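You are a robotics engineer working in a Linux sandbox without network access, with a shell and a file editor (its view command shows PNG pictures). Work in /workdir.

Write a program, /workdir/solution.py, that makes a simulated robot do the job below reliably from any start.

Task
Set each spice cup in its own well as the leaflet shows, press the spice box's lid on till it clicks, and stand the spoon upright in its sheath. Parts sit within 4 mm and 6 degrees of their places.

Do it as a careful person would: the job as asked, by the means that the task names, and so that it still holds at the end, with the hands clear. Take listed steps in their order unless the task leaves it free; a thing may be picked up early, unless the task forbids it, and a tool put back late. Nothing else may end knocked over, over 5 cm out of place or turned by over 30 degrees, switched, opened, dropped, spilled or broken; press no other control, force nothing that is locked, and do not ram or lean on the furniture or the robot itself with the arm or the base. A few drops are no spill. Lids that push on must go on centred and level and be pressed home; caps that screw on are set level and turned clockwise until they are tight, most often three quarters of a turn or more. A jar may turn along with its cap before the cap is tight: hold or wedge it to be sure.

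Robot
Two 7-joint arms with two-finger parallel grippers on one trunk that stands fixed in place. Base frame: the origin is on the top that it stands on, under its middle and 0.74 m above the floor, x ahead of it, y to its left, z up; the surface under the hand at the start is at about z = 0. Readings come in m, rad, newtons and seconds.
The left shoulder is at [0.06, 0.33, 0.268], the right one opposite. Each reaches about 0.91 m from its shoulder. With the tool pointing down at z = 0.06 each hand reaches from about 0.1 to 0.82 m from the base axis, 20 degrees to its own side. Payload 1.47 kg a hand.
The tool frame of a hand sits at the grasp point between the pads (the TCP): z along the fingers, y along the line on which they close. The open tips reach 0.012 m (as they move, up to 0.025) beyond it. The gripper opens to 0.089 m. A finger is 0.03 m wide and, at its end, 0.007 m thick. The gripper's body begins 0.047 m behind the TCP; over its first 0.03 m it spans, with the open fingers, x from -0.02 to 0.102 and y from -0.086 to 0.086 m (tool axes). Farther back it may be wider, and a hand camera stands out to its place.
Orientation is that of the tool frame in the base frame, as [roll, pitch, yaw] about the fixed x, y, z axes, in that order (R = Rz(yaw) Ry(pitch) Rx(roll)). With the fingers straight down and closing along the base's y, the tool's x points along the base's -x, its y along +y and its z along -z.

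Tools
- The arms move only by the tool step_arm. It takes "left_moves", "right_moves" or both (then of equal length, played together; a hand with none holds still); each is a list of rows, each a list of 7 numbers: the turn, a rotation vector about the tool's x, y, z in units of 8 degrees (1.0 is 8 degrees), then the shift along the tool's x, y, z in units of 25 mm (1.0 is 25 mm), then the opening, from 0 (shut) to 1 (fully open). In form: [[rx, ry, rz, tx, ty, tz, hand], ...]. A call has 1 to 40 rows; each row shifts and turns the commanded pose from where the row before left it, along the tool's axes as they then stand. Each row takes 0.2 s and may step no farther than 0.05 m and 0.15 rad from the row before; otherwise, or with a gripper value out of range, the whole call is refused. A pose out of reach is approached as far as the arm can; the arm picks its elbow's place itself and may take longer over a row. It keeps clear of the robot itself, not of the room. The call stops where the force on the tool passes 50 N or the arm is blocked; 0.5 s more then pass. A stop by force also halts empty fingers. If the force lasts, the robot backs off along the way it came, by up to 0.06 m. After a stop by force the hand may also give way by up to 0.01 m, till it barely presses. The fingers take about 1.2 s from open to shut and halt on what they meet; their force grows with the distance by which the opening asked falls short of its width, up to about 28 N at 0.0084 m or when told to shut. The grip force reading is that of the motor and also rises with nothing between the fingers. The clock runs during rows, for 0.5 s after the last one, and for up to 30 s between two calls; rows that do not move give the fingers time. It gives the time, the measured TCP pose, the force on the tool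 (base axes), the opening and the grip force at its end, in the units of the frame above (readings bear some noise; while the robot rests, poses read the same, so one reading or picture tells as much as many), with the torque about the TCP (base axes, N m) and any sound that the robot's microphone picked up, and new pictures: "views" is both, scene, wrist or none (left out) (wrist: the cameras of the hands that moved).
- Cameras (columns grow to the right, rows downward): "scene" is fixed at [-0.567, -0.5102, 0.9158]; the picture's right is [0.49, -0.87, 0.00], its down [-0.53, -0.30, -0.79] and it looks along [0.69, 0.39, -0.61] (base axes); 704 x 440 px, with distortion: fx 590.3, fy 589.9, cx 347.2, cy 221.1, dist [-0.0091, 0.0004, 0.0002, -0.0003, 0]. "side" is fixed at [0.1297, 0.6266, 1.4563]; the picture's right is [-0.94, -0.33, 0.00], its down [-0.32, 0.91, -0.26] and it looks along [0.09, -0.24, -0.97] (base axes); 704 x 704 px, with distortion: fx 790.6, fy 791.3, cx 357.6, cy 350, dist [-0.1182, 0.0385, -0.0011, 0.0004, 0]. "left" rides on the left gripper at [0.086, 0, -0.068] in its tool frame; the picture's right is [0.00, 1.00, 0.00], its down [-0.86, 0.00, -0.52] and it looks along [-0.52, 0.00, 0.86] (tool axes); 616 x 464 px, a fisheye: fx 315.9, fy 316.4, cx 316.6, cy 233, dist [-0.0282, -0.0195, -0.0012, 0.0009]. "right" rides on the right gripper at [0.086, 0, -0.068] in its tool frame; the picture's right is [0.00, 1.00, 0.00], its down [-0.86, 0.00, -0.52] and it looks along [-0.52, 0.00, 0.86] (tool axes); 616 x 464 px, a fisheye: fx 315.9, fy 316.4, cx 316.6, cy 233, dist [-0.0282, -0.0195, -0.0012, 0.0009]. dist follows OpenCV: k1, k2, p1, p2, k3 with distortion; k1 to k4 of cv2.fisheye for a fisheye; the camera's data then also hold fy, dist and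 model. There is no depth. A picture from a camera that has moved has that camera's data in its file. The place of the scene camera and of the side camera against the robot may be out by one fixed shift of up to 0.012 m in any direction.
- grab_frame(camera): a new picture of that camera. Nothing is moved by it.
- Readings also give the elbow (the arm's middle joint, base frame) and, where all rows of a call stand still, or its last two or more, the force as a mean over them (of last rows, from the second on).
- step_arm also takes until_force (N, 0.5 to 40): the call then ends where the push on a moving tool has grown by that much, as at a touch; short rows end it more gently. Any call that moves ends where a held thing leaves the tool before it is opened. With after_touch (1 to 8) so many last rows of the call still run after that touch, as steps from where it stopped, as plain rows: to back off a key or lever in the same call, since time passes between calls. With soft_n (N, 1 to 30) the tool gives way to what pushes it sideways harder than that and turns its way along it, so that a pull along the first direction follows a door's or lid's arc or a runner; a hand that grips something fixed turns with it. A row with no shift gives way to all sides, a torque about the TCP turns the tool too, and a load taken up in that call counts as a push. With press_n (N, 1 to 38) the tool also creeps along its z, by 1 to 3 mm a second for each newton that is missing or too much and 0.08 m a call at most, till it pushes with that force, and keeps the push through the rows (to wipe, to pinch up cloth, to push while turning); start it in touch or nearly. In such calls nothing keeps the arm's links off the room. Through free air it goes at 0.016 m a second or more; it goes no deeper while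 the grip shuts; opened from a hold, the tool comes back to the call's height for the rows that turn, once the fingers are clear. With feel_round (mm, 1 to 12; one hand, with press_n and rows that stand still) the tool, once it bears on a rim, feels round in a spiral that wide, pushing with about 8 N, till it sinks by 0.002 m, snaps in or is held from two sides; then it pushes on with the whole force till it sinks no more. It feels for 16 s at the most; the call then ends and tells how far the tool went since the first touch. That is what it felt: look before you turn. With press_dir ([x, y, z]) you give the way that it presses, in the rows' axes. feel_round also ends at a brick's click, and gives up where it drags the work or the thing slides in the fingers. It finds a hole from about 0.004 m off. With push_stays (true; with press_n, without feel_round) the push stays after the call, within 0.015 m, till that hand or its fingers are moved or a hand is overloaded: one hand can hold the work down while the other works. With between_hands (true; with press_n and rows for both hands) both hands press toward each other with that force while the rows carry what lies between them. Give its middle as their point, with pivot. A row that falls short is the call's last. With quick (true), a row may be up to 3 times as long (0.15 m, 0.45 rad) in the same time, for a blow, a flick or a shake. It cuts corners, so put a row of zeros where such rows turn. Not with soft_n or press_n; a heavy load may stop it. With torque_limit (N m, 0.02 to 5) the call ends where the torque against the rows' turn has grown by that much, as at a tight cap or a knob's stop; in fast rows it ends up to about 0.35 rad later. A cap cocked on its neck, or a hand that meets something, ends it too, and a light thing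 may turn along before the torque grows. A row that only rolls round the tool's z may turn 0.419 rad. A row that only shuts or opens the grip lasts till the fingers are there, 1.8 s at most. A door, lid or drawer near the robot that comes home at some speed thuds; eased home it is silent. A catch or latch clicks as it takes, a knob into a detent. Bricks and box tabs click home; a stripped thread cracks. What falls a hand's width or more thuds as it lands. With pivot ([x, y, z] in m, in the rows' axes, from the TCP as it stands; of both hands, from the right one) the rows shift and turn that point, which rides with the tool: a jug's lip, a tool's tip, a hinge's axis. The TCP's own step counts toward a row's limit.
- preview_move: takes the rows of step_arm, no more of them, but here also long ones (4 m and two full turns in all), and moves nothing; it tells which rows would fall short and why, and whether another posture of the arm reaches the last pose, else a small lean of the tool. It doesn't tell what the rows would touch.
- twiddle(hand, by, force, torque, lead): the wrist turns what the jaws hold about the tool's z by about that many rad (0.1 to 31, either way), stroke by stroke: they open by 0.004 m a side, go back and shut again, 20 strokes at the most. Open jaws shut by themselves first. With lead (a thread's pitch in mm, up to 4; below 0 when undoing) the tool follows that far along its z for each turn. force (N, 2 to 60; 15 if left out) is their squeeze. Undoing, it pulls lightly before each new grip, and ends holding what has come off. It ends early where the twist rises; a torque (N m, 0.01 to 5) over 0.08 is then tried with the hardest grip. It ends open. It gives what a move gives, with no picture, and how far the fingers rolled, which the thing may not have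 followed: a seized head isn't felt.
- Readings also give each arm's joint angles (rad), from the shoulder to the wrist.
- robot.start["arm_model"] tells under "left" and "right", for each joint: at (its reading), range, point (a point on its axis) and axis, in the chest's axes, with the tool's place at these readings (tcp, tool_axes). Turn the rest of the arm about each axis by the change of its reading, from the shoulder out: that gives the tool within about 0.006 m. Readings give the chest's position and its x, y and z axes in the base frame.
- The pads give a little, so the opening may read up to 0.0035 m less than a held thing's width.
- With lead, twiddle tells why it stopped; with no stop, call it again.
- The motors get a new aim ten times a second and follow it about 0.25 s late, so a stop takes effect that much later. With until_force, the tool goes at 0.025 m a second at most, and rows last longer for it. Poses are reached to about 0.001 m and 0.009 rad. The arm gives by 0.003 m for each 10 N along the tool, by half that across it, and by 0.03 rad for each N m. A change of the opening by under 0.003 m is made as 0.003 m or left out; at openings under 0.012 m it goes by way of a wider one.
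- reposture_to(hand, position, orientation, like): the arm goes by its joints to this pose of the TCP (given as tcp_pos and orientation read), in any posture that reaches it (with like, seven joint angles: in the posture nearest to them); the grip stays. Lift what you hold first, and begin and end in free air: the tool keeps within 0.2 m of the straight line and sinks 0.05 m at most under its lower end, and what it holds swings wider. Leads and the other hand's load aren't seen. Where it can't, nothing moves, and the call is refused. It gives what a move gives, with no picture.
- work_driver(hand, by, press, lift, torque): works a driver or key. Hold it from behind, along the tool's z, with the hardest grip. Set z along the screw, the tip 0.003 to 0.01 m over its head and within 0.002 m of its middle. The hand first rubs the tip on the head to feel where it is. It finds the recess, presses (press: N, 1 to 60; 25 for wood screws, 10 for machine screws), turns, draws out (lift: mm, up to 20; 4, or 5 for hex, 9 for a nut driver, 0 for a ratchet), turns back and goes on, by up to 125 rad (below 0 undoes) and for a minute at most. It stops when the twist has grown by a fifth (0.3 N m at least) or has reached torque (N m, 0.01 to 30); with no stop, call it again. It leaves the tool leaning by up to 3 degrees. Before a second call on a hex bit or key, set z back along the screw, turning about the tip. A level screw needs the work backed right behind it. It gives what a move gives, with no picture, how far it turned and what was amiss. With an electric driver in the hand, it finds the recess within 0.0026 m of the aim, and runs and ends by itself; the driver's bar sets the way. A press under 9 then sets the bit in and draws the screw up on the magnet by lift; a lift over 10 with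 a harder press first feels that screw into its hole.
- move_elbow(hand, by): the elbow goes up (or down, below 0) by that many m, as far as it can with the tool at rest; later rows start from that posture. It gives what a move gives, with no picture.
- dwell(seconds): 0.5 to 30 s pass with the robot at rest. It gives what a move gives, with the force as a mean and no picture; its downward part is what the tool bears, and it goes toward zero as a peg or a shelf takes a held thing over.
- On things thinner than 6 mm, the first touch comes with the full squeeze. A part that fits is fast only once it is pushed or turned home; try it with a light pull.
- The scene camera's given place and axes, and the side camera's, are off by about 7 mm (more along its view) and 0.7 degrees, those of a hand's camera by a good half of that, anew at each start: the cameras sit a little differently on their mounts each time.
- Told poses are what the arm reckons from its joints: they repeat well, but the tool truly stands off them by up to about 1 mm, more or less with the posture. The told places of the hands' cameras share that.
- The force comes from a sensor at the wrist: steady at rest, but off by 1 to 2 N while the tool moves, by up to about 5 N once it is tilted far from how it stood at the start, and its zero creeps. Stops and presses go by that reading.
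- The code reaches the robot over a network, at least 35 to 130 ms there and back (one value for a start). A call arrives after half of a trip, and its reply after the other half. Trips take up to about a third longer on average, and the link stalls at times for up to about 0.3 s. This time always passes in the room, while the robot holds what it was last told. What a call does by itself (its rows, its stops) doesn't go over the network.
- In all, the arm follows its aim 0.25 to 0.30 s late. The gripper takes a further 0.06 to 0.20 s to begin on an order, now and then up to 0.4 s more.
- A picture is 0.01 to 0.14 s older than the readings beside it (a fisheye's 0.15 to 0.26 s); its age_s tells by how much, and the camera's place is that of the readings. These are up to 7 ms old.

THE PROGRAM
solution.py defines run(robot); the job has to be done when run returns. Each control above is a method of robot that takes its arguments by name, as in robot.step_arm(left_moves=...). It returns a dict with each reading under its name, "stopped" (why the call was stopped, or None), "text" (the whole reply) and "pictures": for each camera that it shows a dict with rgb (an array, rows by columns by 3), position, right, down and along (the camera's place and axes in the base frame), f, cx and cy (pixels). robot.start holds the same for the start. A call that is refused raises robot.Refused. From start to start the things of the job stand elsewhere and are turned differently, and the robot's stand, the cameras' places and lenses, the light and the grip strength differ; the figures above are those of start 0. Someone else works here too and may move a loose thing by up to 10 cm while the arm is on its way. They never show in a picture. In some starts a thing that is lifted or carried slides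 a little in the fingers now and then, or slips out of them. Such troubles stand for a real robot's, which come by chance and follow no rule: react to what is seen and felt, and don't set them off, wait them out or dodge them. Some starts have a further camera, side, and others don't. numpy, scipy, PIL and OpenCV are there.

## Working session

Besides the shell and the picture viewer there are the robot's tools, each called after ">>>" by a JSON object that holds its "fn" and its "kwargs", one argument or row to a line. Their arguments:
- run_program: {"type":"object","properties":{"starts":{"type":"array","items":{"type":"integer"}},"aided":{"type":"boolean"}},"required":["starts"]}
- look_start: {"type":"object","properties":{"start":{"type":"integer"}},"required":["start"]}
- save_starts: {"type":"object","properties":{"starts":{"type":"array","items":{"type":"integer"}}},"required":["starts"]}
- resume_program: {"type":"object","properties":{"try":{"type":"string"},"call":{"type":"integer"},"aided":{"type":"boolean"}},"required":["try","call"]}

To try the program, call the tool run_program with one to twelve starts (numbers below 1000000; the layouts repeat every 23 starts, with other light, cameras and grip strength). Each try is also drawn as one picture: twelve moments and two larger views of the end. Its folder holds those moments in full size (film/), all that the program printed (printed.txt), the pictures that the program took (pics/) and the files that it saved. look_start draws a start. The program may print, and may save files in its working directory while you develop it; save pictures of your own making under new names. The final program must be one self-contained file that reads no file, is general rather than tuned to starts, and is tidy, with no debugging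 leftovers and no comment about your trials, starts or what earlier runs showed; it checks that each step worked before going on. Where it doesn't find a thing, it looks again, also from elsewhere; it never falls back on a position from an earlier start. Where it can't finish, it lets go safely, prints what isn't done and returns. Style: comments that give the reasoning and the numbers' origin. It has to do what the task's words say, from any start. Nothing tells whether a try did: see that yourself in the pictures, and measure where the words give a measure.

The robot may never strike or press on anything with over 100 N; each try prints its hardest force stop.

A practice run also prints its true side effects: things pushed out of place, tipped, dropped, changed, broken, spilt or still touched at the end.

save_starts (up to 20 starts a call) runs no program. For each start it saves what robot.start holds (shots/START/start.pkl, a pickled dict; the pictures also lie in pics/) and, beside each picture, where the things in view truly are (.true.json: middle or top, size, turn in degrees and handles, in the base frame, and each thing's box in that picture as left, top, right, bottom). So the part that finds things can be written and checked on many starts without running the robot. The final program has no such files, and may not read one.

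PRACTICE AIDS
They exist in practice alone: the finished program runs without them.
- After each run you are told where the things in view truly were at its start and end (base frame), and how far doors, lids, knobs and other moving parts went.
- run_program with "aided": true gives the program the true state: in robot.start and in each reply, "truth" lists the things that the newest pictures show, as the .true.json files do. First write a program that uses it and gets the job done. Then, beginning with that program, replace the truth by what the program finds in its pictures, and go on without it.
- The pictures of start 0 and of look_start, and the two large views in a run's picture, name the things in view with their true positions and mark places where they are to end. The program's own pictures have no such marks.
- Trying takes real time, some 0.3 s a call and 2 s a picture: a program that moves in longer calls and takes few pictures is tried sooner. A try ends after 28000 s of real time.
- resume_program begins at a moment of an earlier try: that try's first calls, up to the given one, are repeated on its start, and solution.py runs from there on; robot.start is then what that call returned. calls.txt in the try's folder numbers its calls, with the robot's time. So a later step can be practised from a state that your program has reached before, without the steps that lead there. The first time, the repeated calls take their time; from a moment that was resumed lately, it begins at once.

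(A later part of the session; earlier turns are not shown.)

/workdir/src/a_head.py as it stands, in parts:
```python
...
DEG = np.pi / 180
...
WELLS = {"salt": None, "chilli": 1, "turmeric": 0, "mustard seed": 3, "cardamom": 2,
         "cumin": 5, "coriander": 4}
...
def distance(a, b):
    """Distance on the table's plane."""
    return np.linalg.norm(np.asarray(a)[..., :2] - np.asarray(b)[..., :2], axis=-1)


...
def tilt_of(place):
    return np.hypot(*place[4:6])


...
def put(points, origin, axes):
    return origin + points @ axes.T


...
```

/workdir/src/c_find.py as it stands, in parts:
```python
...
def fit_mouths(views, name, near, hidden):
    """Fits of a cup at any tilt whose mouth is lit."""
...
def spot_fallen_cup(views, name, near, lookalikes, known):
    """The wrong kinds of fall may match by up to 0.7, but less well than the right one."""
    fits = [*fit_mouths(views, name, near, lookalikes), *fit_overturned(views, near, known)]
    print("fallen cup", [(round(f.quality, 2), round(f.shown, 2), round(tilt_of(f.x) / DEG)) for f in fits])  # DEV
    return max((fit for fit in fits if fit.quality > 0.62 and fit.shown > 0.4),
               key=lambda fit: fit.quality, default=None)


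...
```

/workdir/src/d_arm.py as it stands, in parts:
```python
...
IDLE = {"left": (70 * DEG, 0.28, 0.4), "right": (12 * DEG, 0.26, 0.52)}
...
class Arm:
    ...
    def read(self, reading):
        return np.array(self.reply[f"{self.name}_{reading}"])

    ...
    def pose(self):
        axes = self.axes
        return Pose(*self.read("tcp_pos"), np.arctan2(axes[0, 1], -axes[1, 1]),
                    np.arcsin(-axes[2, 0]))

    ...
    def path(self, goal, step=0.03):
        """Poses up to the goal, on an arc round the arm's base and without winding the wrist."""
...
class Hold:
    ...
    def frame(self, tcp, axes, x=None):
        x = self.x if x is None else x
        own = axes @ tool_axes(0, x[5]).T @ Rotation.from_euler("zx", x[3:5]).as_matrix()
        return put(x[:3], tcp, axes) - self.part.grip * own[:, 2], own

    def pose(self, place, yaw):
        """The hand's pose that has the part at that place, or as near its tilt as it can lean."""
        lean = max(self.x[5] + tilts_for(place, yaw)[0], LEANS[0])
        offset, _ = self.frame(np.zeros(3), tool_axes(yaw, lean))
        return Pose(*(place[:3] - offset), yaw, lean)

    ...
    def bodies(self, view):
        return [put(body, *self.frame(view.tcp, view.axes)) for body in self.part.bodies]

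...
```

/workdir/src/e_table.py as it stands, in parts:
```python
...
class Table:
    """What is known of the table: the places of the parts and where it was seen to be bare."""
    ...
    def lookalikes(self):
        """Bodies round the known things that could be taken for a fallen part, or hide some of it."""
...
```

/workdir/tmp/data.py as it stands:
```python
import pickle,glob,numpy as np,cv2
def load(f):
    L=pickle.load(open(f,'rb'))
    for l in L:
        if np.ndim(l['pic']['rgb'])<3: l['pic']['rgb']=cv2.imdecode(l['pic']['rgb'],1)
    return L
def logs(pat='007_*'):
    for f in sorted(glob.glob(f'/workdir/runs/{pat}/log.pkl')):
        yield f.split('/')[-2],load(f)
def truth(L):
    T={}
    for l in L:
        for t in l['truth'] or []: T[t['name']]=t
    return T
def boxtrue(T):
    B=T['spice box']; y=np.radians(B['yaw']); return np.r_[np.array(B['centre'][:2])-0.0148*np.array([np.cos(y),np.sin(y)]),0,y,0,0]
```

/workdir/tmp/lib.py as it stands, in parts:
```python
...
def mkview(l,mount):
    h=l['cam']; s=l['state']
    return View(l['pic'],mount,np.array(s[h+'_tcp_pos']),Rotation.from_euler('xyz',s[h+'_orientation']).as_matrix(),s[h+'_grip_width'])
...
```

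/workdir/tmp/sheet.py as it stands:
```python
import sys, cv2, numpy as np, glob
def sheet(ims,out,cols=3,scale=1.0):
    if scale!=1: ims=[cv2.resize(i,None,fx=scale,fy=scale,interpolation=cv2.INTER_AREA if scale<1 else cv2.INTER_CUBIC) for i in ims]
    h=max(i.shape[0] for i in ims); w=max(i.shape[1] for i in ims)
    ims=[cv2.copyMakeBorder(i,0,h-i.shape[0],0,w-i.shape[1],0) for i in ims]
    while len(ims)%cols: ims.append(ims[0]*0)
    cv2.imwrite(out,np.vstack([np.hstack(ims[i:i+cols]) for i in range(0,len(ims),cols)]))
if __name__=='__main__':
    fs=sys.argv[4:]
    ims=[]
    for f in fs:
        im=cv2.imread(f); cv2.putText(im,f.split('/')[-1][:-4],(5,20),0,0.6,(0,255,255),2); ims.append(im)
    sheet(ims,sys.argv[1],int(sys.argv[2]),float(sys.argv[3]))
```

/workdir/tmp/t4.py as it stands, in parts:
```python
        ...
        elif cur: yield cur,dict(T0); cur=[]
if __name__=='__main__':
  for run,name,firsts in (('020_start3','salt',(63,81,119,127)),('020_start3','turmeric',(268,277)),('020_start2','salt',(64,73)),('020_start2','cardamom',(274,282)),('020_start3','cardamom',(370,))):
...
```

View /workdir/tmp/a.png

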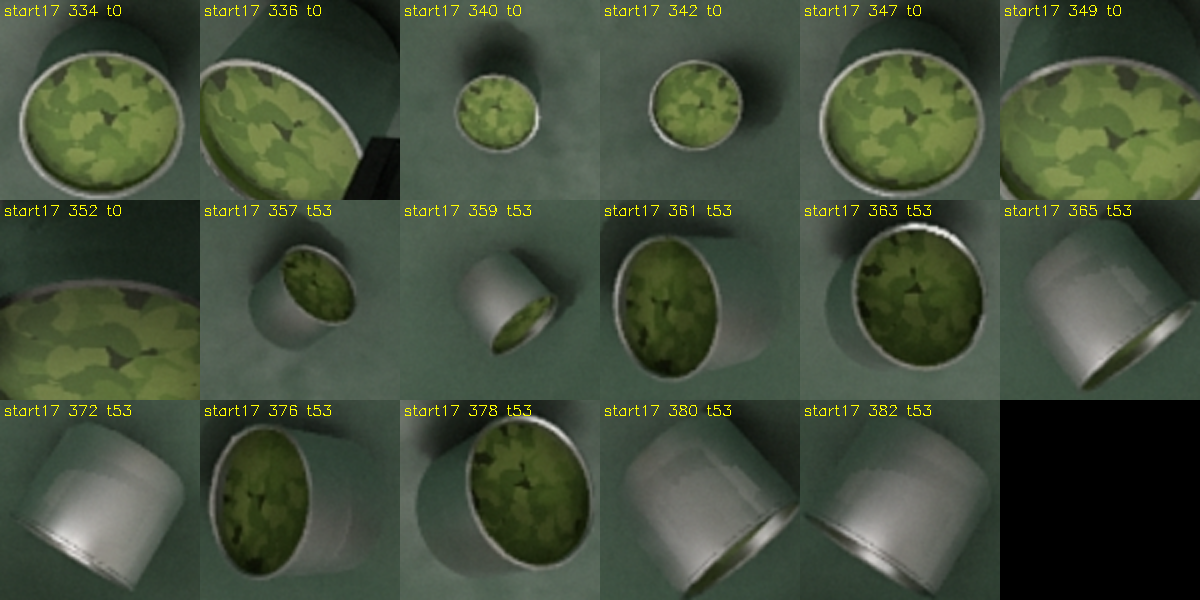

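```bash
cd /workdir
cat > tmp/mkfallen.py <<'E'
# dataset of look_round view sets with truth and table state
from lib import *
import zlib,os,re
out=[]
for d in sorted(glob.glob('/workdir/runs/0[1-9]*')):
    run=os.path.basename(d)
    if run<'019' or not os.path.exists(d+'/snaps.pkl'): continue
    txt=open(d+'/out.txt').read()
    ends=[int(x) for x in re.findall(r'^\[(\d+)\] (?:fallen|lying) cup',txt,re.M)]
    if not ends: continue
    L=load(d+'/log.pkl')
    S={c:pickle.loads(zlib.decompress(b)) for c,b in pickle.load(open(d+'/snaps.pkl','rb')).items()}
    T={}; cur=[]; seen={}
    for l in L:
        for t in l['truth'] or []: T[t['name']]=t
        if 'look_round' in l['tag']: cur.append(l)
        else: cur=[]
        if l['call'] in ends and cur:
            s=S[max(c for c in S if c<l['call'])]
            if s['table']['box'] is None or not 2<=s['index']<=8: cur=[]; continue
            name=list(WELLS)[s['index']-2]; t=T.get(name+' cup')
            if t:
                mid=np.mean([x['state'][x['cam']+'_tcp_pos'] for x in cur],0)
                key=(name,tuple(np.round(t['centre'],2)),bool(distance(mid,t['centre'])<0.07))
                seen[key]=seen.get(key,0)+1
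                if seen[key]<=(2 if key[2] else 1):
                    out.append(dict(run=run,call=l['call'],name=name,truth=t,mid=mid,table=s['table'],mount=s['mounts'][l['cam']=='left'],logs=[dict(x,truth=None) for x in cur]))
            cur=[]
pickle.dump(out,open('/workdir/tmp/fallen.pkl','wb')); print(len(out))
E
cd tmp; python mkfallen.py; nproc
cat > t5.py <<'E'
from lib import *
import sys,time,builtins
from multiprocessing import Pool
_p=print
def print(*a): pass
DS=pickle.load(open('fallen.pkl','rb'))
def setup(r):
    tb=Table(); tb.__dict__.update(r['table']); tb.loose=dict(tb.loose); tb.loose.pop(r['name'],None)
    V=[mkview(l,r['mount']) for l in r['logs']]; c=np.array(r['truth']['centre'])
    pos=distance(r['mid'],c)<0.07
    inbox=distance(c,tb.box)<0.11
    near=(c+[.006,.005,0] if not inbox else r['mid']) if pos else r['mid']
    return tb,V,c,pos,inbox,near
def one(i):
    r=DS[i]; tb,V,c,pos,inbox,near=setup(r); t0=time.process_time()
    def show(f): return (round(float(f.quality),2),round(float(f.shown),2),round(tilt_of(f.x)/DEG),round(float(np.linalg.norm(put(np.array([0,0,.021]),*frame(f.x))-c)*1e3)))
    M=list(fit_mouths(V,r['name'],near,tb.lookalikes())); t1=time.process_time()
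    f=spot_fallen_cup(V,r['name'],near,tb.lookalikes(),tb.bodies())
    ok=f is not None and show(f)[3]<6 and abs(show(f)[2]-r['truth'].get('tilt',0))<12
    good=[show(m) for m in M if show(m)[3]<6]; bad=[show(m) for m in M if show(m)[3]>=6]
    return ('ok  ' if ok else 'none' if f is None else 'BAD '),pos,f"{i} {r['run']} {r['call']} {r['name'][:5]} t{r['truth'].get('tilt',0)} {'box' if inbox else ''} {'' if pos else 'NEG'} -> {f and show(f)} good {max(good,default=None)} bad {max(bad,default=None)} n{len(M)} {t1-t0:.1f}s"
if __name__=='__main__':
    idx=[int(a) for a in sys.argv[1:] if a.isdigit()] or range(len(DS))
    R=Pool(4).map(one,idx)
    for s,pos,l in R:
        if 'all' in sys.argv or (s!='ok  ' if pos else s=='BAD '): _p(s,l)
    _p(sum(s=='ok  ' for s,p,l in R if p),'of',sum(p for s,p,l in R), 'neg',sum(not p for s,p,l in R))
E
OMP_NUM_THREADS=1 python t5.py
```

```text
58
2
fallen cup [(np.float64(0.0), np.float64(0.0), 180), (np.float64(0.0), np.float64(0.0), 90), (np.float64(0.0), np.float64(0.0), 90), (np.float64(0.0), np.float64(0.0), 90), (np.float64(0.0), np.float64(0.0), 90), (np.float64(0.0), np.float64(0.0), 90), (np.float64(0.0), np.float64(0.0), 90)]
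fallen cup [(np.float64(0.96), np.float64(1.0), 180), (np.float64(0.65), np.float64(1.0), 90), (np.float64(0.65), np.float64(1.0), 90), (np.float64(0.7), np.float64(1.0), 90), (np.float64(0.7), np.float64(1.0), 90), (np.float64(0.7), np.float64(1.0), 90), (np.float64(0.71), np.float64(1.0), 90)]
fallen cup [(np.float64(0.28), np.float64(1.0), 81), (np.float64(0.45), np.float64(1.0), 84), (np.float64(0.35), np.float64(1.0), 84), (np.float64(0.88), np.float64(1.0), 180), (np.float64(0.58), np.float64(1.0), 90), (np.float64(0.58), np.float64(1.0), 90), (np.float64(0.59), np.float64(1.0), 90), (np.float64(0.6), np.float64(1.0), 90), (np.float64(0.6), np.float64(1.0), 90), (np.float64(0.61), np.float64(1.0), 90)]
fallen cup [(np.float64(0.51), np.float64(0.95), 86), (np.float64(0.0), np.float64(1.0), 180), (np.float64(-0.0), np.float64(1.0), 90), (np.float64(0.0), np.float64(0.02), 90), (np.float64(0.65), np.float64(0.96), 90), (np.float64(0.66), np.float64(0.97), 90), (np.float64(0.0), np.float64(1.0), 90), (np.float64(0.0), np.float64(0.01), 90)]
fallen cup [(np.float64(0.54), np.float64(1.0), 180), (np.float64(0.53), np.float64(1.0), 90), (np.float64(0.76), np.float64(1.0), 90), (np.float64(0.76), np.float64(1.0), 90), (np.float64(0.54), np.float64(1.0), 90), (np.float64(0.52), np.float64(1.0), 90), (np.float64(0.59), np.float64(1.0), 90)]
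fallen cup [(np.float64(0.98), np.float64(1.0), 87), (np.float64(0.42), np.float64(1.0), 180), (np.float64(0.47), np.float64(0.99), 90), (np.float64(0.76), np.float64(0.99), 90), (np.float64(0.76), np.float64(0.99), 90), (np.float64(0.51), np.float64(1.0), 90), (np.float64(0.57), np.float64(1.0), 90), (np.float64(0.57), np.float64(1.0), 90)]
fallen cup [(np.float64(0.06), np.float64(1.0), 22), (np.float64(0.06), np.float64(1.0), 117), (np.float64(0.02), np.float64(0.78), 8), (np.float64(0.26), np.float64(0.87), 37), (np.float64(0.28), np.float64(1.0), 19), (np.float64(0.38), np.float64(1.0), 81), (np.float64(0.49), np.float64(1.0), 180), (np.float64(0.79), np.float64(1.0), 90), (np.float64(0.79), np.float64(1.0), 90), (np.float64(0.79), np.float64(1.0), 90), (np.float64(0.51), np.float64(1.0), 90), (np.float64(0.6), np.float64(1.0), 90), (np.float64(0.51), np.float64(1.0), 90)]
fallen cup [(np.float64(0.36), np.float64(1.0), 18), (np.float64(0.45), np.float64(1.0), 71), (np.float64(0.3), np.float64(1.0), 16), (np.float64(0.45), np.float64(1.0), 73), (np.float64(0.49), np.float64(1.0), 180), (np.float64(0.73), np.float64(1.0), 90), (np.float64(0.74), np.float64(1.0), 90), (np.float64(0.52), np.float64(1.0), 90), (np.float64(0.54), np.float64(1.0), 90), (np.float64(0.54), np.float64(1.0), 90), (np.float64(0.51), np.float64(1.0), 90)]
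fallen cup [(np.float64(0.6), np.float64(1.0), 5), (np.float64(0.63), np.float64(1.0), 95), (np.float64(0.67), np.float64(1.0), 5), (np.float64(0.59), np.float64(0.97), 73), (np.float64(0.6), np.float64(1.0), 65), (np.float64(0.96), np.float64(0.99), 0), (np.float64(0.95), np.float64(0.99), 0), (np.float64(0.7), np.float64(1.0), 90), (np.float64(0.0), np.float64(0.0), 180), (np.float64(0.0), np.float64(0.0), 90), (np.float64(0.0), np.float64(0.0), 90), (np.float64(0.0), np.float64(0.0), 90), (np.float64(0.0), np.float64(0.0), 90), (np.float64(0.0), np.float64(0.0), 90), (np.float64(0.0), np.float64(0.0), 90)]
fallen cup [(np.float64(0.66), np.float64(0.96), 6), (np.float64(1.0), np.float64(1.0), 80), (np.float64(0.57), np.float64(0.96), 8), (np.float64(0.95), np.float64(0.89), 81), (np.float64(0.69), np.float64(0.95), 79), (np.float64(0.65), np.float64(0.96), 3), (np.float64(0.57), np.float64(0.97), 7), (np.float64(1.0), np.float64(1.0), 80), (np.float64(0.0), np.float64(0.0), 180), (np.float64(0.0), np.float64(0.0), 90), (np.float64(0.0), np.float64(0.0), 90), (np.float64(0.0), np.float64(0.0), 90), (np.float64(0.0), np.float64(0.0), 90), (np.float64(0.0), np.float64(0.0), 90), (np.float64(0.0), np.float64(0.0), 90)]
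fallen cup [(np.float64(0.99), np.float64(1.0), 54), (np.float64(0.51), np.float64(1.0), 80), (np.float64(0.48), np.float64(1.0), 67), (np.float64(0.99), np.float64(1.0), 54), (np.float64(0.42), np.float64(1.0), 180), (np.float64(0.54), np.float64(1.0), 90), (np.float64(0.5), np.float64(1.0), 90), (np.float64(0.55), np.float64(1.0), 90), (np.float64(0.43), np.float64(1.0), 90), (np.float64(0.49), np.float64(1.0), 90), (np.float64(0.46), np.float64(1.0), 90)]
fallen cup [(np.float64(1.0), np.float64(1.0), 55), (np.float64(0.39), np.float64(1.0), 180), (np.float64(0.57), np.float64(0.97), 90), (np.float64(0.57), np.float64(0.97), 90), (np.float64(0.54), np.float64(0.99), 90), (np.float64(0.5), np.float64(1.0), 90), (np.float64(0.46), np.float64(1.0), 90), (np.float64(0.5), np.float64(1.0), 90)]
fallen cup [(np.float64(0.91), np.float64(1.0), 180), (np.float64(0.71), np.float64(1.0), 90), (np.float64(0.56), np.float64(1.0), 90), (np.float64(0.7), np.float64(1.0), 90), (np.float64(0.71), np.float64(1.0), 90), (np.float64(0.71), np.float64(1.0), 90), (np.float64(0.69), np.float64(1.0), 90)]
fallen cup [(np.float64(0.34), np.float64(1.0), 16), (np.float64(0.35), np.float64(1.0), 68), (np.float64(0.36), np.float64(1.0), 13), (np.float64(0.38), np.float64(1.0), 66), (np.float64(0.41), np.float64(1.0), 180), (np.float64(0.75), np.float64(1.0), 90), (np.float64(0.75), np.float64(1.0), 90), (np.float64(0.5), np.float64(1.0), 90), (np.float64(0.49), np.float64(1.0), 90), (np.float64(0.49), np.float64(1.0), 90), (np.float64(0.5), np.float64(1.0), 90)]
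fallen cup [(np.float64(0.2), np.float64(1.0), 6), (np.float64(0.23), np.float64(1.0), 79), (np.float64(0.32), np.float64(1.0), 3), (np.float64(0.26), np.float64(1.0), 78), (np.float64(0.56), np.float64(1.0), 180), (np.float64(0.72), np.float64(1.0), 90), (np.float64(0.73), np.float64(1.0), 90), (np.float64(0.57), np.float64(1.0), 90), (np.float64(0.59), np.float64(1.0), 90), (np.float64(0.58), np.float64(1.0), 90), (np.float64(0.55), np.float64(1.0), 90)]
fallen cup [(np.float64(0.91), np.float64(0.94), 180), (np.float64(0.64), np.float64(0.92), 90), (np.float64(0.65), np.float64(0.93), 90), (np.float64(0.66), np.float64(0.93), 90), (np.float64(0.66), np.float64(0.93), 90), (np.float64(0.6), np.float64(0.95), 90), (np.float64(0.65), np.float64(0.93), 90)]
fallen cup [(np.float64(0.0), np.float64(0.0), 180), (np.float64(0.0), np.float64(0.0), 90), (np.float64(0.0), np.float64(0.0), 90), (np.float64(0.0), np.float64(0.0), 90), (np.float64(0.0), np.float64(0.0), 90), (np.float64(0.0), np.float64(0.0), 90), (np.float64(0.0), np.float64(0.0), 90)]
fallen cup [(np.float64(0.0), np.float64(0.0), 180), (np.float64(0.0), np.float64(0.0), 90), (np.float64(0.0), np.float64(0.0), 90), (np.float64(0.0), np.float64(0.0), 90), (np.float64(0.0), np.float64(0.0), 90), (np.float64(0.0), np.float64(0.0), 90), (np.float64(0.0), np.float64(0.0), 90)]
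fallen cup [(np.float64(0.45), np.float64(1.0), 180), (np.float64(0.5), np.float64(1.0), 90), (np.float64(0.77), np.float64(1.0), 90), (np.float64(0.77), np.float64(1.0), 90), (np.float64(0.5), np.float64(1.0), 90), (np.float64(0.53), np.float64(1.0), 90), (np.float64(0.53), np.float64(1.0), 90)]
fallen cup [(np.float64(0.43), np.float64(1.0), 180), (np.float64(0.76), np.float64(1.0), 90), (np.float64(0.76), np.float64(1.0), 90), (np.float64(0.76), np.float64(1.0), 90), (np.float64(0.51), np.float64(1.0), 90), (np.float64(0.5), np.float64(1.0), 90), (np.float64(0.5), np.float64(1.0), 90)]
fallen cup [(np.float64(0.0), np.float64(0.0), 180), (np.float64(0.0), np.float64(0.0), 90), (np.float64(0.0), np.float64(0.0), 90), (np.float64(0.0), np.float64(0.0), 90), (np.float64(0.0), np.float64(0.0), 90), (np.float64(0.0), np.float64(0.0), 90), (np.float64(0.0), np.float64(0.0), 90)]
fallen cup [(np.float64(0.91), np.float64(1.0), 180), (np.float64(0.63), np.float64(1.0), 90), (np.float64(0.6), np.float64(1.0), 90), (np.float64(0.57), np.float64(1.0), 90), (np.float64(0.57), np.float64(1.0), 90), (np.float64(0.6), np.float64(1.0), 90), (np.float64(0.62), np.float64(1.0), 90)]
fallen cup [(np.float64(1.0), np.float64(1.0), 87), (np.float64(0.52), np.float64(1.0), 180), (np.float64(0.57), np.float64(1.0), 90), (np.float64(0.59), np.float64(1.0), 90), (np.float64(0.54), np.float64(1.0), 90), (np.float64(0.78), np.float64(1.0), 90), (np.float64(0.78), np.float64(1.0), 90), (np.float64(0.57), np.float64(1.0), 90)]
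fallen cup [(np.float64(0.94), np.float64(1.0), 88), (np.float64(0.94), np.float64(1.0), 88), (np.float64(0.43), np.float64(1.0), 180), (np.float64(0.52), np.float64(0.98), 90), (np.float64(0.52), np.float64(0.98), 90), (np.float64(0.49), np.float64(1.0), 90), (np.float64(0.78), np.float64(1.0), 90), (np.float64(0.79), np.float64(1.0), 90), (np.float64(0.52), np.float64(1.0), 90)]
fallen cup [(np.float64(0.45), np.float64(1.0), 180), (np.float64(0.48), np.float64(1.0), 90), (np.float64(0.47), np.float64(1.0), 90), (np.float64(0.46), np.float64(1.0), 90), (np.float64(0.46), np.float64(1.0), 90), (np.float64(0.5), np.float64(1.0), 90), (np.float64(0.5), np.float64(1.0), 90)]
fallen cup [(np.float64(0.45), np.float64(1.0), 180), (np.float64(0.46), np.float64(1.0), 90), (np.float64(0.46), np.float64(1.0), 90), (np.float64(0.48), np.float64(1.0), 90), (np.float64(0.47), np.float64(1.0), 90), (np.float64(0.47), np.float64(1.0), 90), (np.float64(0.47), np.float64(1.0), 90)]
fallen cup [(np.float64(0.0), np.float64(0.0), 180), (np.float64(0.0), np.float64(0.0), 90), (np.float64(0.0), np.float64(0.0), 90), (np.float64(0.0), np.float64(0.0), 90), (np.float64(0.0), np.float64(0.0), 90), (np.float64(0.0), np.float64(0.0), 90), (np.float64(0.0), np.float64(0.0), 90)]
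fallen cup [(np.float64(0.8), np.float64(0.0), 180), (np.float64(0.71), np.float64(0.0), 90), (np.float64(0.71), np.float64(0.0), 90), (np.float64(-0.02), np.float64(0.0), 90), (np.float64(0.71), np.float64(0.0), 90), (np.float64(0.71), np.float64(0.0), 90), (np.float64(-0.02), np.float64(0.0), 90)]
fallen cup [(np.float64(0.0), np.float64(0.0), 180), (np.float64(0.0), np.float64(0.0), 90), (np.float64(0.0), np.float64(0.0), 90), (np.float64(0.0), np.float64(0.0), 90), (np.float64(0.0), np.float64(0.0), 90), (np.float64(0.0), np.float64(0.0), 90), (np.float64(0.0), np.float64(0.0), 90)]
fallen cup [(np.float64(0.0), np.float64(0.0), 180), (np.float64(0.0), np.float64(0.0), 90), (np.float64(0.0), np.float64(0.0), 90), (np.float64(0.0), np.float64(0.0), 90), (np.float64(0.0), np.float64(0.0), 90), (np.float64(0.0), np.float64(0.0), 90), (np.float64(0.0), np.float64(0.0), 90)]
fallen cup [(np.float64(0.15), np.float64(1.0), 180), (np.float64(0.22), np.float64(1.0), 90), (np.float64(0.15), np.float64(1.0), 90), (np.float64(0.25), np.float64(1.0), 90), (np.float64(0.18), np.float64(1.0), 90), (np.float64(0.22), np.float64(1.0), 90), (np.float64(0.22), np.float64(1.0), 90)]
fallen cup [(np.float64(0.0), np.float64(1.0), 79), (np.float64(0.0), np.float64(0.0), 180), (np.float64(0.0), np.float64(0.0), 90), (np.float64(0.0), np.float64(0.0), 90), (np.float64(0.0), np.float64(0.0), 90), (np.float64(0.0), np.float64(0.0), 90), (np.float64(0.0), np.float64(0.0), 90), (np.float64(0.0), np.float64(0.0), 90)]
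fallen cup [(np.float64(0.31), np.float64(1.0), 6), (np.float64(0.46), np.float64(1.0), 76), (np.float64(0.41), np.float64(1.0), 12), (np.float64(0.39), np.float64(1.0), 77), (np.float64(0.49), np.float64(0.73), 180), (np.float64(0.72), np.float64(0.59), 90), (np.float64(0.55), np.float64(0.64), 90), (np.float64(0.55), np.float64(0.63), 90), (np.float64(0.74), np.float64(0.61), 90), (np.float64(0.73), np.float64(0.61), 90), (np.float64(0.73), np.float64(0.6), 90)]
fallen cup [(np.float64(0.37), np.float64(1.0), 22), (np.float64(0.38), np.float64(1.0), 75), (np.float64(0.39), np.float64(1.0), 4), (np.float64(0.5), np.float64(0.99), 180), (np.float64(0.64), np.float64(0.94), 90), (np.float64(0.64), np.float64(0.94), 90), (np.float64(0.59), np.float64(0.95), 90), (np.float64(0.74), np.float64(0.81), 90), (np.float64(0.74), np.float64(0.81), 90), (np.float64(0.74), np.float64(0.81), 90)]
fallen cup [(np.float64(0.0), np.float64(0.0), 180), (np.float64(0.0), np.float64(0.0), 90), (np.float64(0.0), np.float64(0.0), 90), (np.float64(0.0), np.float64(0.0), 90), (np.float64(0.0), np.float64(0.0), 90), (np.float64(0.0), np.float64(0.0), 90), (np.float64(0.0), np.float64(0.0), 90)]
fallen cup [(np.float64(0.46), np.float64(1.0), 3), (np.float64(0.29), np.float64(1.0), 76), (np.float64(0.21), np.float64(0.9), 67), (np.float64(0.33), np.float64(1.0), 1), (np.float64(0.39), np.float64(1.0), 81), (np.float64(0.84), np.float64(1.0), 180), (np.float64(0.64), np.float64(1.0), 90), (np.float64(0.56), np.float64(1.0), 90), (np.float64(0.56), np.float64(1.0), 90), (np.float64(0.6), np.float64(1.0), 90), (np.float64(0.6), np.float64(1.0), 90), (np.float64(0.61), np.float64(1.0), 90)]
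fallen cup [(np.float64(0.32), np.float64(1.0), 13), (np.float64(0.26), np.float64(1.0), 64), (np.float64(0.43), np.float64(1.0), 78), (np.float64(0.26), np.float64(1.0), 11), (np.float64(0.29), np.float64(1.0), 22), (np.float64(0.22), np.float64(1.0), 64), (np.float64(0.47), np.float64(1.0), 180), (np.float64(0.78), np.float64(1.0), 90), (np.float64(0.78), np.float64(1.0), 90), (np.float64(0.78), np.float64(1.0), 90), (np.float64(0.78), np.float64(1.0), 90), (np.float64(0.57), np.float64(1.0), 90), (np.float64(0.52), np.float64(1.0), 90)]
fallen cup [(np.float64(0.34), np.float64(1.0), 19), (np.float64(0.49), np.float64(1.0), 70), (np.float64(0.35), np.float64(1.0), 14), (np.float64(0.3), np.float64(1.0), 67), (np.float64(0.28), np.float64(0.7), 28), (np.float64(0.43), np.float64(1.0), 180), (np.float64(0.76), np.float64(1.0), 90), (np.float64(0.77), np.float64(1.0), 90), (np.float64(0.51), np.float64(1.0), 90), (np.float64(0.54), np.float64(1.0), 90), (np.float64(0.53), np.float64(1.0), 90), (np.float64(0.51), np.float64(1.0), 90)]
fallen cup [(np.float64(0.97), np.float64(0.77), 0), (np.float64(0.97), np.float64(0.77), 76), (np.float64(0.99), np.float64(0.77), 0), (np.float64(0.99), np.float64(0.77), 0), (np.float64(1.0), np.float64(0.73), 97), (np.float64(0.25), np.float64(0.13), 180), (np.float64(0.35), np.float64(0.1), 90), (np.float64(0.35), np.float64(0.09), 90), (np.float64(0.37), np.float64(0.08), 90), (np.float64(0.58), np.float64(0.08), 90), (np.float64(0.55), np.float64(0.09), 90), (np.float64(0.34), np.float64(0.11), 90)]
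fallen cup [(np.float64(0.39), np.float64(0.78), 25), (np.float64(1.0), np.float64(0.66), 99), (np.float64(0.55), np.float64(0.73), 2), (np.float64(1.0), np.float64(0.69), 87), (np.float64(0.39), np.float64(0.77), 16), (np.float64(0.09), np.float64(0.04), 180), (np.float64(0.24), np.float64(0.05), 90), (np.float64(0.21), np.float64(0.06), 90), (np.float64(0.36), np.float64(0.06), 90), (np.float64(0.31), np.float64(0.06), 90), (np.float64(0.29), np.float64(0.03), 90), (np.float64(0.14), np.float64(0.08), 90)]
fallen cup [(np.float64(0.65), np.float64(1.0), 180), (np.float64(0.51), np.float64(1.0), 90), (np.float64(0.66), np.float64(1.0), 90), (np.float64(0.56), np.float64(1.0), 90), (np.float64(0.59), np.float64(1.0), 90), (np.float64(0.83), np.float64(1.0), 90), (np.float64(0.83), np.float64(1.0), 90)]
fallen cup [(np.float64(0.47), np.float64(1.0), 180), (np.float64(0.8), np.float64(1.0), 90), (np.float64(0.58), np.float64(1.0), 90), (np.float64(0.58), np.float64(1.0), 90), (np.float64(0.55), np.float64(1.0), 90), (np.float64(0.8), np.float64(1.0), 90), (np.float64(0.8), np.float64(1.0), 90)]
fallen cup [(np.float64(0.48), np.float64(1.0), 180), (np.float64(0.55), np.float64(1.0), 90), (np.float64(0.58), np.float64(1.0), 90), (np.float64(0.54), np.float64(1.0), 90), (np.float64(0.78), np.float64(1.0), 90), (np.float64(0.78), np.float64(1.0), 90), (np.float64(0.52), np.float64(1.0), 90)]
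fallen cup [(np.float64(0.51), np.float64(1.0), 180), (np.float64(0.57), np.float64(1.0), 90), (np.float64(0.56), np.float64(1.0), 90), (np.float64(0.5), np.float64(1.0), 90), (np.float64(0.79), np.float64(1.0), 90), (np.float64(0.79), np.float64(1.0), 90), (np.float64(0.5), np.float64(1.0), 90)]
fallen cup [(np.float64(0.9), np.float64(1.0), 180), (np.float64(0.62), np.float64(1.0), 90), (np.float64(0.61), np.float64(1.0), 90), (np.float64(0.62), np.float64(1.0), 90), (np.float64(0.61), np.float64(1.0), 90), (np.float64(0.6), np.float64(1.0), 90), (np.float64(0.62), np.float64(1.0), 90)]
fallen cup [(np.float64(0.0), np.float64(0.0), 180), (np.float64(0.0), np.float64(0.0), 90), (np.float64(0.0), np.float64(0.0), 90), (np.float64(0.0), np.float64(0.0), 90), (np.float64(0.0), np.float64(0.0), 90), (np.float64(0.0), np.float64(0.0), 90), (np.float64(0.0), np.float64(0.0), 90)]
fallen cup [(np.float64(0.86), np.float64(1.0), 180), (np.float64(0.65), np.float64(1.0), 90), (np.float64(0.61), np.float64(1.0), 90), (np.float64(0.61), np.float64(1.0), 90), (np.float64(0.62), np.float64(1.0), 90), (np.float64(0.61), np.float64(1.0), 90), (np.float64(0.63), np.float64(1.0), 90)]
fallen cup [(np.float64(0.33), np.float64(1.0), 3), (np.float64(0.46), np.float64(1.0), 85), (np.float64(0.3), np.float64(1.0), 1), (np.float64(0.91), np.float64(1.0), 180), (np.float64(0.6), np.float64(1.0), 90), (np.float64(0.59), np.float64(1.0), 90), (np.float64(0.57), np.float64(1.0), 90), (np.float64(0.56), np.float64(1.0), 90), (np.float64(0.59), np.float64(1.0), 90), (np.float64(0.61), np.float64(1.0), 90)]
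fallen cup [(np.float64(0.48), np.float64(0.96), 3), (np.float64(0.45), np.float64(0.93), 92), (np.float64(0.47), np.float64(0.96), 3), (np.float64(0.4), np.float64(1.0), 107), (np.float64(0.0), np.float64(0.0), 180), (np.float64(0.0), np.float64(0.0), 90), (np.float64(0.0), np.float64(0.01), 90), (np.float64(0.0), np.float64(0.0), 90), (np.float64(0.0), np.float64(0.0), 90), (np.float64(0.0), np.float64(0.0), 90), (np.float64(0.0), np.float64(0.0), 90)]
fallen cup [(np.float64(0.38), np.float64(1.0), 87), (np.float64(0.32), np.float64(1.0), 1), (np.float64(0.43), np.float64(1.0), 84), (np.float64(0.0), np.float64(0.0), 180), (np.float64(0.0), np.float64(0.0), 90), (np.float64(0.0), np.float64(0.01), 90), (np.float64(0.59), np.float64(1.0), 90), (np.float64(0.0), np.float64(0.0), 90), (np.float64(0.0), np.float64(0.0), 90), (np.float64(0.0), np.float64(0.0), 90)]
fallen cup [(np.float64(0.68), np.float64(0.93), 55), (np.float64(0.0), np.float64(0.0), 180), (np.float64(0.0), np.float64(0.0), 90), (np.float64(0.0), np.float64(0.0), 90), (np.float64(0.0), np.float64(0.0), 90), (np.float64(0.0), np.float64(0.0), 90), (np.float64(0.0), np.float64(0.0), 90), (np.float64(0.0), np.float64(0.0), 90)]
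fallen cup [(np.float64(0.55), np.float64(0.91), 65), (np.float64(0.0), np.float64(0.0), 180), (np.float64(0.0), np.float64(0.0), 90), (np.float64(0.0), np.float64(0.0), 90), (np.float64(0.0), np.float64(0.0), 90), (np.float64(0.0), np.float64(0.0), 90), (np.float64(0.0), np.float64(0.0), 90), (np.float64(0.0), np.float64(0.0), 90)]
fallen cup [(np.float64(0.0), np.float64(0.0), 180), (np.float64(0.0), np.float64(0.0), 90), (np.float64(0.0), np.float64(0.0), 90), (np.float64(0.0), np.float64(0.0), 90), (np.float64(0.0), np.float64(0.0), 90), (np.float64(0.0), np.float64(0.0), 90), (np.float64(0.0), np.float64(0.0), 90)]
fallen cup [(np.float64(0.95), np.float64(0.01), 180), (np.float64(0.85), np.float64(0.01), 90), (np.float64(0.91), np.float64(0.01), 90), (np.float64(0.81), np.float64(0.01), 90), (np.float64(0.96), np.float64(0.01), 90), (np.float64(0.94), np.float64(0.01), 90), (np.float64(0.82), np.float64(0.01), 90)]
fallen cup [(np.float64(0.52), np.float64(0.76), 94), (np.float64(0.44), np.float64(0.68), 13), (np.float64(0.45), np.float64(0.65), 13), (np.float64(0.54), np.float64(0.65), 74), (np.float64(0.59), np.float64(0.23), 89), (np.float64(0.0), np.float64(0.0), 180), (np.float64(0.0), np.float64(0.0), 90), (np.float64(0.0), np.float64(0.0), 90), (np.float64(0.0), np.float64(0.0), 90), (np.float64(0.0), np.float64(0.0), 90), (np.float64(0.0), np.float64(0.0), 90), (np.float64(0.0), np.float64(0.0), 90)]
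fallen cup [(np.float64(0.49), np.float64(0.66), 84), (np.float64(0.44), np.float64(0.54), 10), (np.float64(0.44), np.float64(0.56), 28), (np.float64(0.38), np.float64(0.79), 102), (np.float64(0.52), np.float64(0.47), 4), (np.float64(1.0), np.float64(0.57), 105), (np.float64(0.68), np.float64(0.4), 79), (np.float64(0.52), np.float64(0.33), 51), (np.float64(0.0), np.float64(0.0), 180), (np.float64(0.0), np.float64(0.0), 90), (np.float64(0.0), np.float64(0.0), 90), (np.float64(0.0), np.float64(0.0), 90), (np.float64(0.0), np.float64(0.0), 90), (np.float64(0.0), np.float64(0.0), 90), (np.float64(0.0), np.float64(0.0), 90)]
fallen cup [(np.float64(0.22), np.float64(1.0), 2), (np.float64(0.32), np.float64(1.0), 81), (np.float64(0.2), np.float64(1.0), 3), (np.float64(0.36), np.float64(1.0), 84), (np.float64(0.31), np.float64(1.0), 10), (np.float64(0.36), np.float64(1.0), 77), (np.float64(0.5), np.float64(1.0), 180), (np.float64(0.75), np.float64(1.0), 90), (np.float64(0.5), np.float64(1.0), 90), (np.float64(0.55), np.float64(1.0), 90), (np.float64(0.52), np.float64(1.0), 90), (np.float64(0.53), np.float64(1.0), 90), (np.float64(0.75), np.float64(1.0), 90)]
fallen cup [(np.float64(0.31), np.float64(1.0), 69), (np.float64(0.27), np.float64(1.0), 14), (np.float64(0.16), np.float64(1.0), 80), (np.float64(0.16), np.float64(0.81), 17), (np.float64(0.35), np.float64(1.0), 14), (np.float64(0.38), np.float64(1.0), 69), (np.float64(0.44), np.float64(1.0), 180), (np.float64(0.78), np.float64(1.0), 90), (np.float64(0.51), np.float64(1.0), 90), (np.float64(0.49), np.float64(0.99), 90), (np.float64(0.5), np.float64(0.99), 90), (np.float64(0.5), np.float64(1.0), 90), (np.float64(0.78), np.float64(1.0), 90)]
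BAD  7 020_start3 79 salt t180  NEG -> (0.66, 0.97, 90, 5) good None bad (0.51, 0.95, 86, 28) n1 0.7s
BAD  11 020_start3 228 turme t0  NEG -> (0.91, 0.94, 180, 130) good None bad None n0 0.1s
BAD  17 020_start5 69 salt t0  NEG -> (0.91, 1.0, 180, 69) good None bad (0.46, 1.0, 85, 96) n3 0.9s
none 18 020_start5 79 salt t0   -> None good None bad (0.48, 0.96, 3, 71) n4 0.9s
none 19 020_start5 121 salt t0   -> None good None bad (0.43, 1.0, 84, 51) n3 1.0s
BAD  25 021_start5 69 salt t0  NEG -> (0.84, 1.0, 180, 118) good None bad (0.46, 1.0, 3, 118) n5 1.2s
BAD  32 028_start13 123 turme t53 box  -> (0.68, 0.93, 55, 10) good None bad (0.68, 0.93, 55, 10) n1 0.3s
none 33 028_start13 132 turme t53 box  -> None good None bad (0.55, 0.91, 65, 19) n1 0.3s
none 35 028_start14 141 turme t90 box  -> None good None bad None n0 0.1s
none 36 028_start14 155 turme t90 box  -> None good None bad None n0 0.1s
BAD  37 028_start15 242 cumin t0  NEG -> (0.91, 1.0, 180, 183) good None bad None n0 0.1s
BAD  41 028_start16 144 turme t0 box  -> (1.0, 1.0, 80, 24) good (0.66, 0.96, 6, 3) bad (1.0, 1.0, 80, 24) n8 1.0s
none 44 028_start16 315 cumin t0 box  -> None good None bad (0.59, 0.23, 89, 61) n5 1.1s
BAD  45 028_start16 329 cumin t0 box  -> (1.0, 0.57, 105, 36) good None bad (1.0, 0.57, 105, 36) n8 1.1s
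BAD  48 028_start17 175 turme t0 box  -> (1.0, 0.73, 97, 28) good (0.99, 0.77, 0, 1) bad (1.0, 0.73, 97, 28) n5 0.8s
BAD  49 028_start17 184 turme t0 box  -> (1.0, 0.66, 99, 29) good (0.55, 0.73, 2, 5) bad (1.0, 0.69, 87, 25) n5 1.1s
none 52 028_start17 372 carda t53   -> None good None bad None n0 0.1s
none 53 028_start17 382 carda t53   -> None good None bad None n0 0.1s
none 55 028_start6 135 turme t70 box  -> None good None bad None n0 0.1s
none 56 028_start6 144 turme t70 box  -> None good None bad None n0 0.1s
28 of 43 neg 15
```

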